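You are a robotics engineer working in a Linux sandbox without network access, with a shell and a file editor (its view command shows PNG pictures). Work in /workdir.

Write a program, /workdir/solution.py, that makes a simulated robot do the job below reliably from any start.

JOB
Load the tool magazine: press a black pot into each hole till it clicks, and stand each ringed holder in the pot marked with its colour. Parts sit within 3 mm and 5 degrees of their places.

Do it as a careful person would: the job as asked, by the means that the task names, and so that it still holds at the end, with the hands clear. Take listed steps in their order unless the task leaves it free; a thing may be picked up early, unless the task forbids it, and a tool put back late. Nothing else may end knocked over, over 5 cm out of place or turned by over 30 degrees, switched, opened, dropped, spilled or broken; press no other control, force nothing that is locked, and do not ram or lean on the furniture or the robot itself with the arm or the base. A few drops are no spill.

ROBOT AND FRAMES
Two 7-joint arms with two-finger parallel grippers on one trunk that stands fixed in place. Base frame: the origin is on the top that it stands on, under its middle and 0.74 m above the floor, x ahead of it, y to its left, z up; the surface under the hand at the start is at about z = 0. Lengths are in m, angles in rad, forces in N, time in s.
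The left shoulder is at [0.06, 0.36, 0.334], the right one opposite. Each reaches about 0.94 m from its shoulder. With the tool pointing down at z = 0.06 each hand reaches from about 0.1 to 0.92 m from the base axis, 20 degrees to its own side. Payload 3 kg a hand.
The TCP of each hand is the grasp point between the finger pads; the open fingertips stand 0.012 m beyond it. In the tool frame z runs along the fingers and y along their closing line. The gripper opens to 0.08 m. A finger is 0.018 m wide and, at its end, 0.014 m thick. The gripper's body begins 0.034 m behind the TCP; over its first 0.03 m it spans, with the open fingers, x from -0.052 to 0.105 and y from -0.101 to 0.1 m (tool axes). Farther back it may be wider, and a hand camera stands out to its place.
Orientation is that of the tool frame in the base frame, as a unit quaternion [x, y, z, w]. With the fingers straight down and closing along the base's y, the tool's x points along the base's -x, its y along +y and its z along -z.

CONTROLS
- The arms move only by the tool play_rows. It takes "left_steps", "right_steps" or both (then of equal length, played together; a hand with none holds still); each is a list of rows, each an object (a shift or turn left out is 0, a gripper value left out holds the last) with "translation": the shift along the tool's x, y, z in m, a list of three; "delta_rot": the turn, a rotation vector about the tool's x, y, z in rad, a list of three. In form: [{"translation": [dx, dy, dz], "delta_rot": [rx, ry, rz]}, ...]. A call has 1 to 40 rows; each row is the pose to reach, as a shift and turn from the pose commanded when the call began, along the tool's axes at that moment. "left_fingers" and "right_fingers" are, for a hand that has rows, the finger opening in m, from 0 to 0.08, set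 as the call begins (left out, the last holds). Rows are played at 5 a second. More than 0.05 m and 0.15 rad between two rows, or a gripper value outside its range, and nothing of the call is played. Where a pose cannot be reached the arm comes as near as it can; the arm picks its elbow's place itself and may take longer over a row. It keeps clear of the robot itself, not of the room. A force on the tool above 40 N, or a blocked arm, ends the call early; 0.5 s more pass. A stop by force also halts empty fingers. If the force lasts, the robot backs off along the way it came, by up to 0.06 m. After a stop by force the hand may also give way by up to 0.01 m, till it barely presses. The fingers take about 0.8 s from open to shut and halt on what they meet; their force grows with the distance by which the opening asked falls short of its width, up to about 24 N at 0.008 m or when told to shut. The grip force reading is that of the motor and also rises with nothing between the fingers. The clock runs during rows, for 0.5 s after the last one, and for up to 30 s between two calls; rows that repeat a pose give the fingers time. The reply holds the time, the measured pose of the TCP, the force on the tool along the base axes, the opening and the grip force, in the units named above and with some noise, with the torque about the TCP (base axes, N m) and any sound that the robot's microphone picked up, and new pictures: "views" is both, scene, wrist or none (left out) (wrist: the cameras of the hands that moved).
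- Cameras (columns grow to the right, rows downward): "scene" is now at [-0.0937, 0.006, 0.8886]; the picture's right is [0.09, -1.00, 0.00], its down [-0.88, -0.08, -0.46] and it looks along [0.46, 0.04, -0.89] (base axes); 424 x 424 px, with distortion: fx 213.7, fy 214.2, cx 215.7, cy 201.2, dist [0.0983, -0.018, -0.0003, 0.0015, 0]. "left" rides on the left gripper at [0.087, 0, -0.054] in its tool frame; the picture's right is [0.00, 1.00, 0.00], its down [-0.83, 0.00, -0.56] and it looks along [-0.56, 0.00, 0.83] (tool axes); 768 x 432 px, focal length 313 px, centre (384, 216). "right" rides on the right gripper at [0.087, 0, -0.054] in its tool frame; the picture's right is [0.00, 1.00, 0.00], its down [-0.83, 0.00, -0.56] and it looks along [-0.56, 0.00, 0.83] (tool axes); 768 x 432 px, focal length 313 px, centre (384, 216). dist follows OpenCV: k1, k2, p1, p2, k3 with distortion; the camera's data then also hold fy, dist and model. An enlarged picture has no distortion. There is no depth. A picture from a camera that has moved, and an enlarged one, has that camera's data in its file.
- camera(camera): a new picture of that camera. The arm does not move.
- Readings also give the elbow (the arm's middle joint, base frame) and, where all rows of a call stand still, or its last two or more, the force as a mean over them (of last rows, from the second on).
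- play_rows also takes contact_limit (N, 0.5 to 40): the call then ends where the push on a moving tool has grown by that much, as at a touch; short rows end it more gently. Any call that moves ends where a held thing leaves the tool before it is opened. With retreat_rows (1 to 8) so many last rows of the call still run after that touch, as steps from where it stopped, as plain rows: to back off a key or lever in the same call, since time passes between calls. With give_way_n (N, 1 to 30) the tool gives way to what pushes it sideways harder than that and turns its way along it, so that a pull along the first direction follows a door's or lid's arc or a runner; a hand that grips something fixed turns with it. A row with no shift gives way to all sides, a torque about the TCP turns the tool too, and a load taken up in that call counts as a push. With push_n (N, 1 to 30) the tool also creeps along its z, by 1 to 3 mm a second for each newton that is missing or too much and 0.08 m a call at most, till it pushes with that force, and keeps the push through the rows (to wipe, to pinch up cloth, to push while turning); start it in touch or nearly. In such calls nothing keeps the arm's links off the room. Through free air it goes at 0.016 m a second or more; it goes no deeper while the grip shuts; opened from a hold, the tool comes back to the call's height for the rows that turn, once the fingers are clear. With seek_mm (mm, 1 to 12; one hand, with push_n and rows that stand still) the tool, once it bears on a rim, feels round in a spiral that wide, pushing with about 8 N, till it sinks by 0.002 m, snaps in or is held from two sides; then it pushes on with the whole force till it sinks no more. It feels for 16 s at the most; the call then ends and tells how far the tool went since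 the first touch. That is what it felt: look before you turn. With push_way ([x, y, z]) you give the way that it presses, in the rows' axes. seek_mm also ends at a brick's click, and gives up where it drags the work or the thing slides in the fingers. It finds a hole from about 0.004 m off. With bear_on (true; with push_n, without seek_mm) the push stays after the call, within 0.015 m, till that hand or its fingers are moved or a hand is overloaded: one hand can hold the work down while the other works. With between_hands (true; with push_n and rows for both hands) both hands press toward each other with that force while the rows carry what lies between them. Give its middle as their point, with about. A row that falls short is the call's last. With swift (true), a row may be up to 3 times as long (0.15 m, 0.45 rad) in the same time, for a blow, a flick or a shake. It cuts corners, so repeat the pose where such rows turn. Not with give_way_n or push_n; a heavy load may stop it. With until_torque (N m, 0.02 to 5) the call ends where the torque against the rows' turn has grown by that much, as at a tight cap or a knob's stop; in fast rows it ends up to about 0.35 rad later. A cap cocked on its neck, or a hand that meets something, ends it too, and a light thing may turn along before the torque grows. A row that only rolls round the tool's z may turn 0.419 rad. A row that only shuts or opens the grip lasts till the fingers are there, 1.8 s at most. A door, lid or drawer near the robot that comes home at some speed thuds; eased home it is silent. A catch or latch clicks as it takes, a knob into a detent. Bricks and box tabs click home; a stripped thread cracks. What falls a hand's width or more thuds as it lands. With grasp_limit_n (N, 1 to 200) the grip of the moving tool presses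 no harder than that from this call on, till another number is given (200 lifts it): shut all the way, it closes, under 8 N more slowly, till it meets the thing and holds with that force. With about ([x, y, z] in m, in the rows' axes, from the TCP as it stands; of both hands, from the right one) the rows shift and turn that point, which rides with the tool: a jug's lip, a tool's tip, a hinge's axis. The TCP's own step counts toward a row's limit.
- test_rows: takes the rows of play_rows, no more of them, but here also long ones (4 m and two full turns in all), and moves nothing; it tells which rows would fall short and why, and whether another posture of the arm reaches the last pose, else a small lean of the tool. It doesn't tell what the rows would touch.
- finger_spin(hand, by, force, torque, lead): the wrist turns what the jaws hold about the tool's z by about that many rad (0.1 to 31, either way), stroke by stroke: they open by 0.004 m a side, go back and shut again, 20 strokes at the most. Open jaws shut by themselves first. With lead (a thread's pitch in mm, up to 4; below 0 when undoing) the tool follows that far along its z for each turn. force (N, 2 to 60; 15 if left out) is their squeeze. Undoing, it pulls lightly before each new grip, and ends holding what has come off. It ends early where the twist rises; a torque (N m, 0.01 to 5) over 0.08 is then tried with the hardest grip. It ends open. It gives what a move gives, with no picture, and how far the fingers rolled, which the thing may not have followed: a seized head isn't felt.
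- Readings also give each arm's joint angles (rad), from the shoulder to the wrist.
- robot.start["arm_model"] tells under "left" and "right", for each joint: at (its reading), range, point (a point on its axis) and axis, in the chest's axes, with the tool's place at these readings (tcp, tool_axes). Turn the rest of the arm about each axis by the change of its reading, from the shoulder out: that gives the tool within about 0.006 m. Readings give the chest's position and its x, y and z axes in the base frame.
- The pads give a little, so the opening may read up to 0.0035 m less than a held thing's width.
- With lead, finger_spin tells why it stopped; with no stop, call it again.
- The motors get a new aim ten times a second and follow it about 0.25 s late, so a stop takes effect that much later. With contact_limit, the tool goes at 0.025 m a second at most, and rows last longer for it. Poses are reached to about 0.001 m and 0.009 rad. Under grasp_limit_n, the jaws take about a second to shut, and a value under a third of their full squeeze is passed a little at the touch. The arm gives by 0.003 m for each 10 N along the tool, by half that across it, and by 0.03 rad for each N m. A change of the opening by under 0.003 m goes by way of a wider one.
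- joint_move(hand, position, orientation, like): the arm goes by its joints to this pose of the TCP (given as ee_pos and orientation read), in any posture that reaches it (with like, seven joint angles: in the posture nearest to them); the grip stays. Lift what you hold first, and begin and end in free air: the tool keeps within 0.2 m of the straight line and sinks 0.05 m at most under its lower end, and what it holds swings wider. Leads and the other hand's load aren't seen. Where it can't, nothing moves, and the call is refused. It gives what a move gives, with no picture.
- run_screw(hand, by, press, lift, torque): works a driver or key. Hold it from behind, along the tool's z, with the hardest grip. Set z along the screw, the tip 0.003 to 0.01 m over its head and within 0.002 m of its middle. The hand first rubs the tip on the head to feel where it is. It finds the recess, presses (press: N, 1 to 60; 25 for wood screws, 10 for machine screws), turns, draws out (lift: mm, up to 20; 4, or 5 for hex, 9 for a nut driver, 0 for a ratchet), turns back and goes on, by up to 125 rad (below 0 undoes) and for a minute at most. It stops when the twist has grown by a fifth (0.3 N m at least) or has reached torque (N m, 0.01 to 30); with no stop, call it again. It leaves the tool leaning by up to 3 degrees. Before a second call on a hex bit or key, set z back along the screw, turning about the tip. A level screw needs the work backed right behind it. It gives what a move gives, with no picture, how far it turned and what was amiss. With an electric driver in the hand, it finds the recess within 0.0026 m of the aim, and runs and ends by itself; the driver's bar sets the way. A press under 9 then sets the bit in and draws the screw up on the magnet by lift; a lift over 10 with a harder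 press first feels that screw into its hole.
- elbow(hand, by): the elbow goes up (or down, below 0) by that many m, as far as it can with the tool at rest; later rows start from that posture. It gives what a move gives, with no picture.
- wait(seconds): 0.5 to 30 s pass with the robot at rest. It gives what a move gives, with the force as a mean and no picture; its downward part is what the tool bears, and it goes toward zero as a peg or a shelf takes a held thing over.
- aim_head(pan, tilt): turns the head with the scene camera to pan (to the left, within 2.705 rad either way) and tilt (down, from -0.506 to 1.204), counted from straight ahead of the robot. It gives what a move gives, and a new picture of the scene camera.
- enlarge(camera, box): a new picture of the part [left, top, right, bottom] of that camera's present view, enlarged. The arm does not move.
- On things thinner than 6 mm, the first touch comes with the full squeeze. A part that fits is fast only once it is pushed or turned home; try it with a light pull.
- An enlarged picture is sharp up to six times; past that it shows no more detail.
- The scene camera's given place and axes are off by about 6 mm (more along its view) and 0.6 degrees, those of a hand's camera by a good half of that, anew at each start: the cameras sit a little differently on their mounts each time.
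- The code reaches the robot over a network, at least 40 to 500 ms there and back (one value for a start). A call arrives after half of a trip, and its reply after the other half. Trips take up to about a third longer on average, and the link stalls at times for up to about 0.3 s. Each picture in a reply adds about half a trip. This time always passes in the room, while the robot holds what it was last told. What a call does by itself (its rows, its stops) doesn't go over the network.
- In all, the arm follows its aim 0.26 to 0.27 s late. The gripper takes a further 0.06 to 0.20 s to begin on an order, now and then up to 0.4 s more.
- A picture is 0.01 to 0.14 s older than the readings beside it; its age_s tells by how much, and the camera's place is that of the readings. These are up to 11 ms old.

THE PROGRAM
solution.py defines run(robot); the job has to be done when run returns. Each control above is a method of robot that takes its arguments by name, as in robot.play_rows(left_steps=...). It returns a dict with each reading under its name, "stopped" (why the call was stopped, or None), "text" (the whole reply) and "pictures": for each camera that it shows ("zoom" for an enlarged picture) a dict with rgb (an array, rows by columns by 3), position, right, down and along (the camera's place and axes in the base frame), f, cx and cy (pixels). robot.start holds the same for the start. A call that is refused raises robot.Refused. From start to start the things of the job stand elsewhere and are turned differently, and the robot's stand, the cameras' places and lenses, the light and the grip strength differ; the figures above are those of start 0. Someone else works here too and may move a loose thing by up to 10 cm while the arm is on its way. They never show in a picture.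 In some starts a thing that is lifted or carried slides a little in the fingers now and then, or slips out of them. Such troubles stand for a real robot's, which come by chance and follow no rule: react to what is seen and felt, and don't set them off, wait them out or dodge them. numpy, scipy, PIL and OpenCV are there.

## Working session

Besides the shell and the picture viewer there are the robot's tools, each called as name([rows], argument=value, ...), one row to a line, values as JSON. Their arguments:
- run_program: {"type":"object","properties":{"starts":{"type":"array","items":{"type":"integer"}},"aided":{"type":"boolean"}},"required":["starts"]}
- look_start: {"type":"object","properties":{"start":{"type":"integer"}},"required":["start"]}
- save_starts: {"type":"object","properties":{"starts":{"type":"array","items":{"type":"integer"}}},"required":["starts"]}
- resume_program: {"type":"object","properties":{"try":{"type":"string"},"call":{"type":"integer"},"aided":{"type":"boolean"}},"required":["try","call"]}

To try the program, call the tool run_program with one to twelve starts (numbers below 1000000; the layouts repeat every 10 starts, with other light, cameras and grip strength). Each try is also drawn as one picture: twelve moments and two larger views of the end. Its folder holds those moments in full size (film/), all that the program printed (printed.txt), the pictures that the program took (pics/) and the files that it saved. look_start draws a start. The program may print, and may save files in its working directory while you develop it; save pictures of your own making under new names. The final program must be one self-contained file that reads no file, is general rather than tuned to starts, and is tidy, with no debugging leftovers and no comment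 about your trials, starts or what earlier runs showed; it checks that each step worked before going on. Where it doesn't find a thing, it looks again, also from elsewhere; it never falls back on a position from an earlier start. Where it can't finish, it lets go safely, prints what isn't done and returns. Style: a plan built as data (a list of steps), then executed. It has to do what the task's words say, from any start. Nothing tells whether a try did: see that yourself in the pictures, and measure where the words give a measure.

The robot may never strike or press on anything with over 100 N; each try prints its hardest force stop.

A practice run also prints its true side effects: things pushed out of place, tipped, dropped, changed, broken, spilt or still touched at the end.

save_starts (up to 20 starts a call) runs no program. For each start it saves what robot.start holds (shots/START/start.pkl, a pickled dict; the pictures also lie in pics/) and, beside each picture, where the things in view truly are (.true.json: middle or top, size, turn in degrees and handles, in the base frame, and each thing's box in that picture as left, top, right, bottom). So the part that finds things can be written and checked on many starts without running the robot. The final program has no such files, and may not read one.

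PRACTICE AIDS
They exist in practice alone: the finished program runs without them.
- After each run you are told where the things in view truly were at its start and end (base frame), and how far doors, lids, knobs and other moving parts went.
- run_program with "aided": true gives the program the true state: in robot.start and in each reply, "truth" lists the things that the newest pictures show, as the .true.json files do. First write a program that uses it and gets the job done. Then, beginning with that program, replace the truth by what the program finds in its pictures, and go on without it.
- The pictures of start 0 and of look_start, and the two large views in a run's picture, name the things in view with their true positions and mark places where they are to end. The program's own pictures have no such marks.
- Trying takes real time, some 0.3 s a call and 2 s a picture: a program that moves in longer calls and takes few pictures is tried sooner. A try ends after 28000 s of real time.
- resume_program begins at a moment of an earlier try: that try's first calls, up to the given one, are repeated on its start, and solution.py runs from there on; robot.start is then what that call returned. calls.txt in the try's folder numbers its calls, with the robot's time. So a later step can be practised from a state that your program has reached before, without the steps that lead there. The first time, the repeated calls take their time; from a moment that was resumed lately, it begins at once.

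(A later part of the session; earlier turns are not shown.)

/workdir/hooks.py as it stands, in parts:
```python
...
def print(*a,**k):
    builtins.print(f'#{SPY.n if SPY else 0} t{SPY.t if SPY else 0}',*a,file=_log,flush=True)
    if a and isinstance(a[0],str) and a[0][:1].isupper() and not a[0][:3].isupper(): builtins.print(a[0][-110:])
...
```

View /workdir/runs/021_start108/film.png

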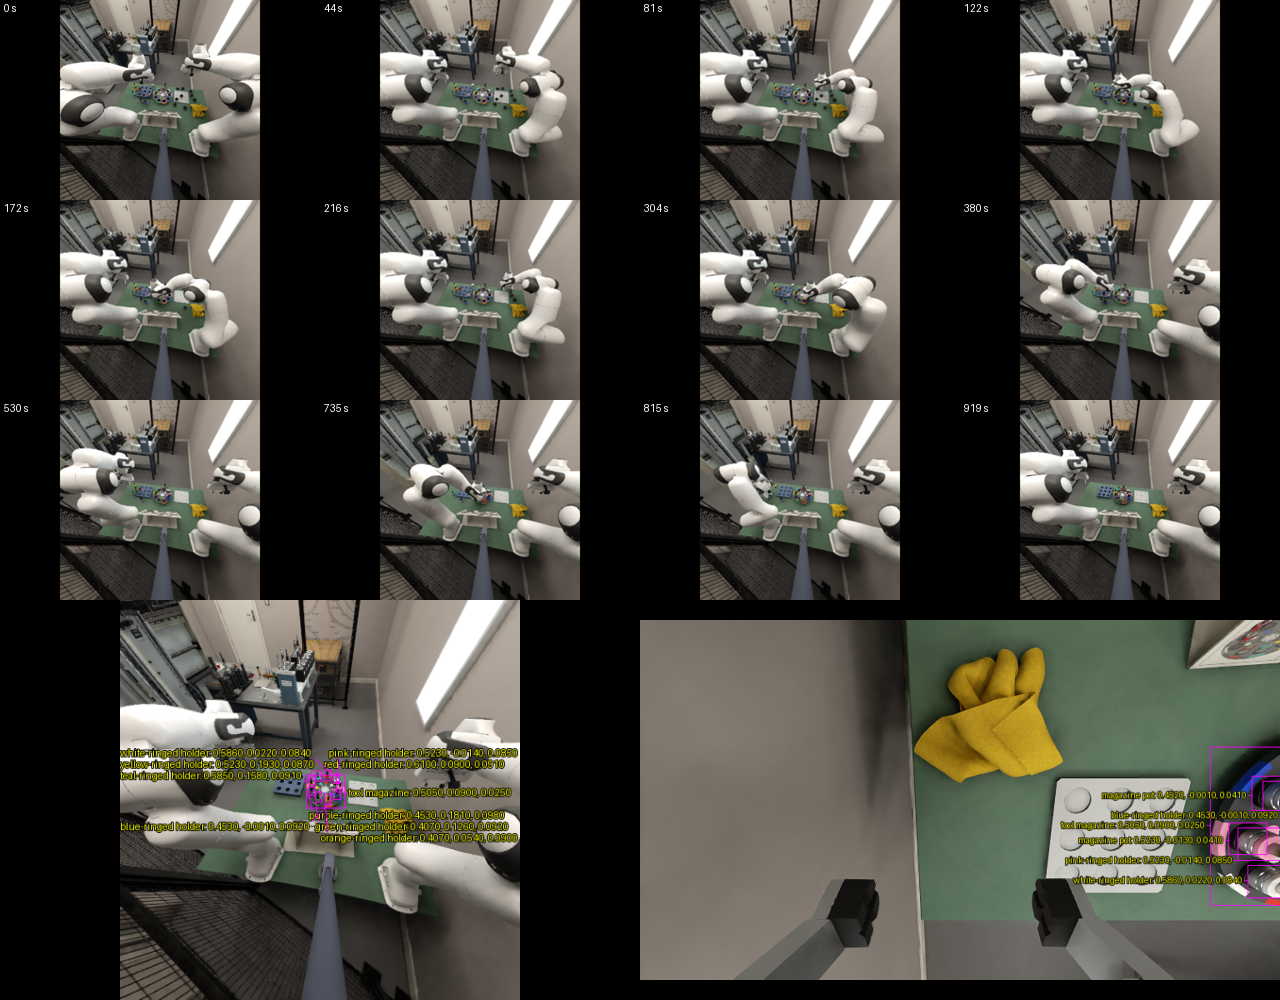

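```bash
cd /workdir && python3 - <<'E'
import glob,cv2,numpy as np,re,os
ims=[]
for s in range(100,110):
    fs=sorted(glob.glob(f'runs/021_start{s}/pics/*left*.png'),key=lambda f:int(re.match(r'\d+',os.path.basename(f))[0]))
    im=cv2.imread(fs[-4]); h,w=im.shape[:2]
    c=cv2.resize(im[h//2-175:h//2+175,w//2-175:w//2+175],(300,300),interpolation=cv2.INTER_AREA); cv2.putText(c,str(s),(4,16),0,.55,(0,255,255),2); ims.append(c); print(s,len(fs),os.path.basename(fs[-4]))
cv2.imwrite('v/ends_021.png',np.vstack([np.hstack(ims[:5]),np.hstack(ims[5:])]))
E
grep -nE "#" solution.py | grep -iE "start [0-9]|trial|run [0-9]|earlier|debug|todo" ; grep -n "print(" solution.py
```

```text
100 67 446_left.png
101 67 415_left.png
102 85 458_left.png
103 74 512_left.png
104 67 410_left.png
105 67 420_left.png
106 82 473_left.png
107 67 420_left.png
108 124 582_left.png
109 73 477_left.png
1716:                print(f"Putting off: {step.words} ({reason}).")
1719:                print(f"Trying again: {step.words} ({trouble}).")
1732:                print(f"Once more ({trouble}).")
1832:            print(f"Stopping: {trouble}.")
1834:    print("Not done: " + "; ".join(undone) + "." if undone else "The magazine is loaded.")
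```

View /workdir/v/ends_021.png

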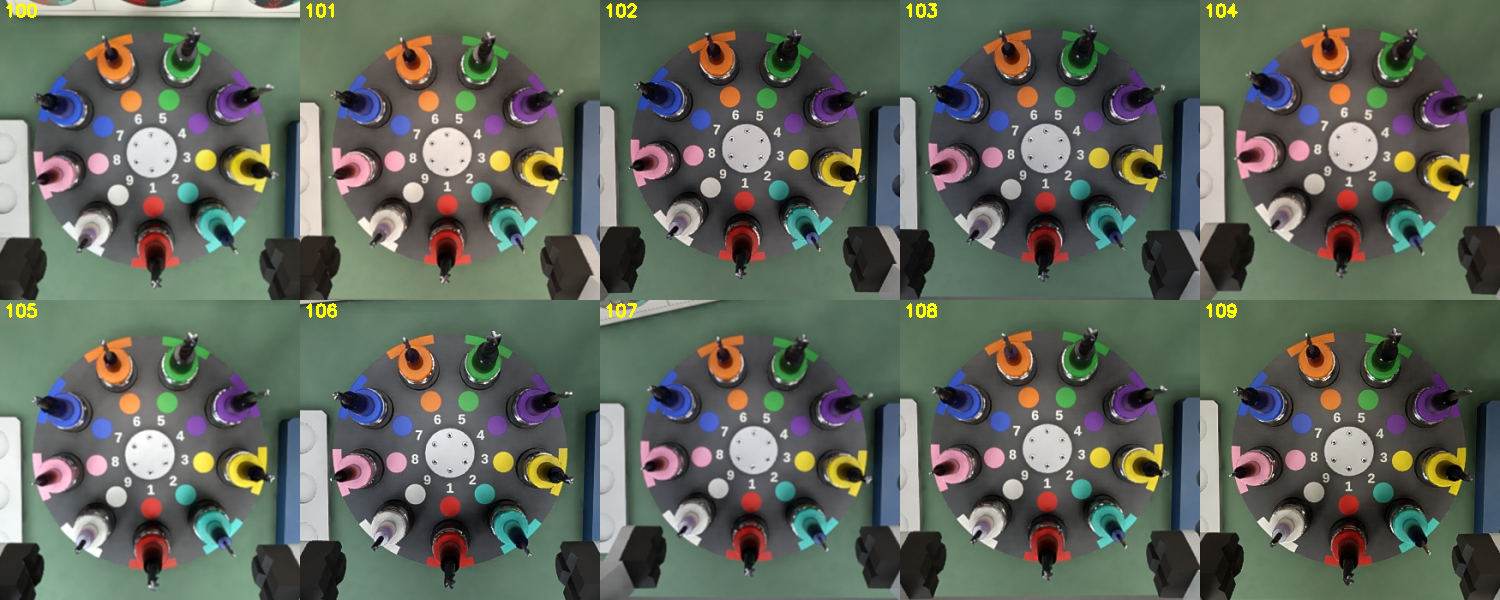

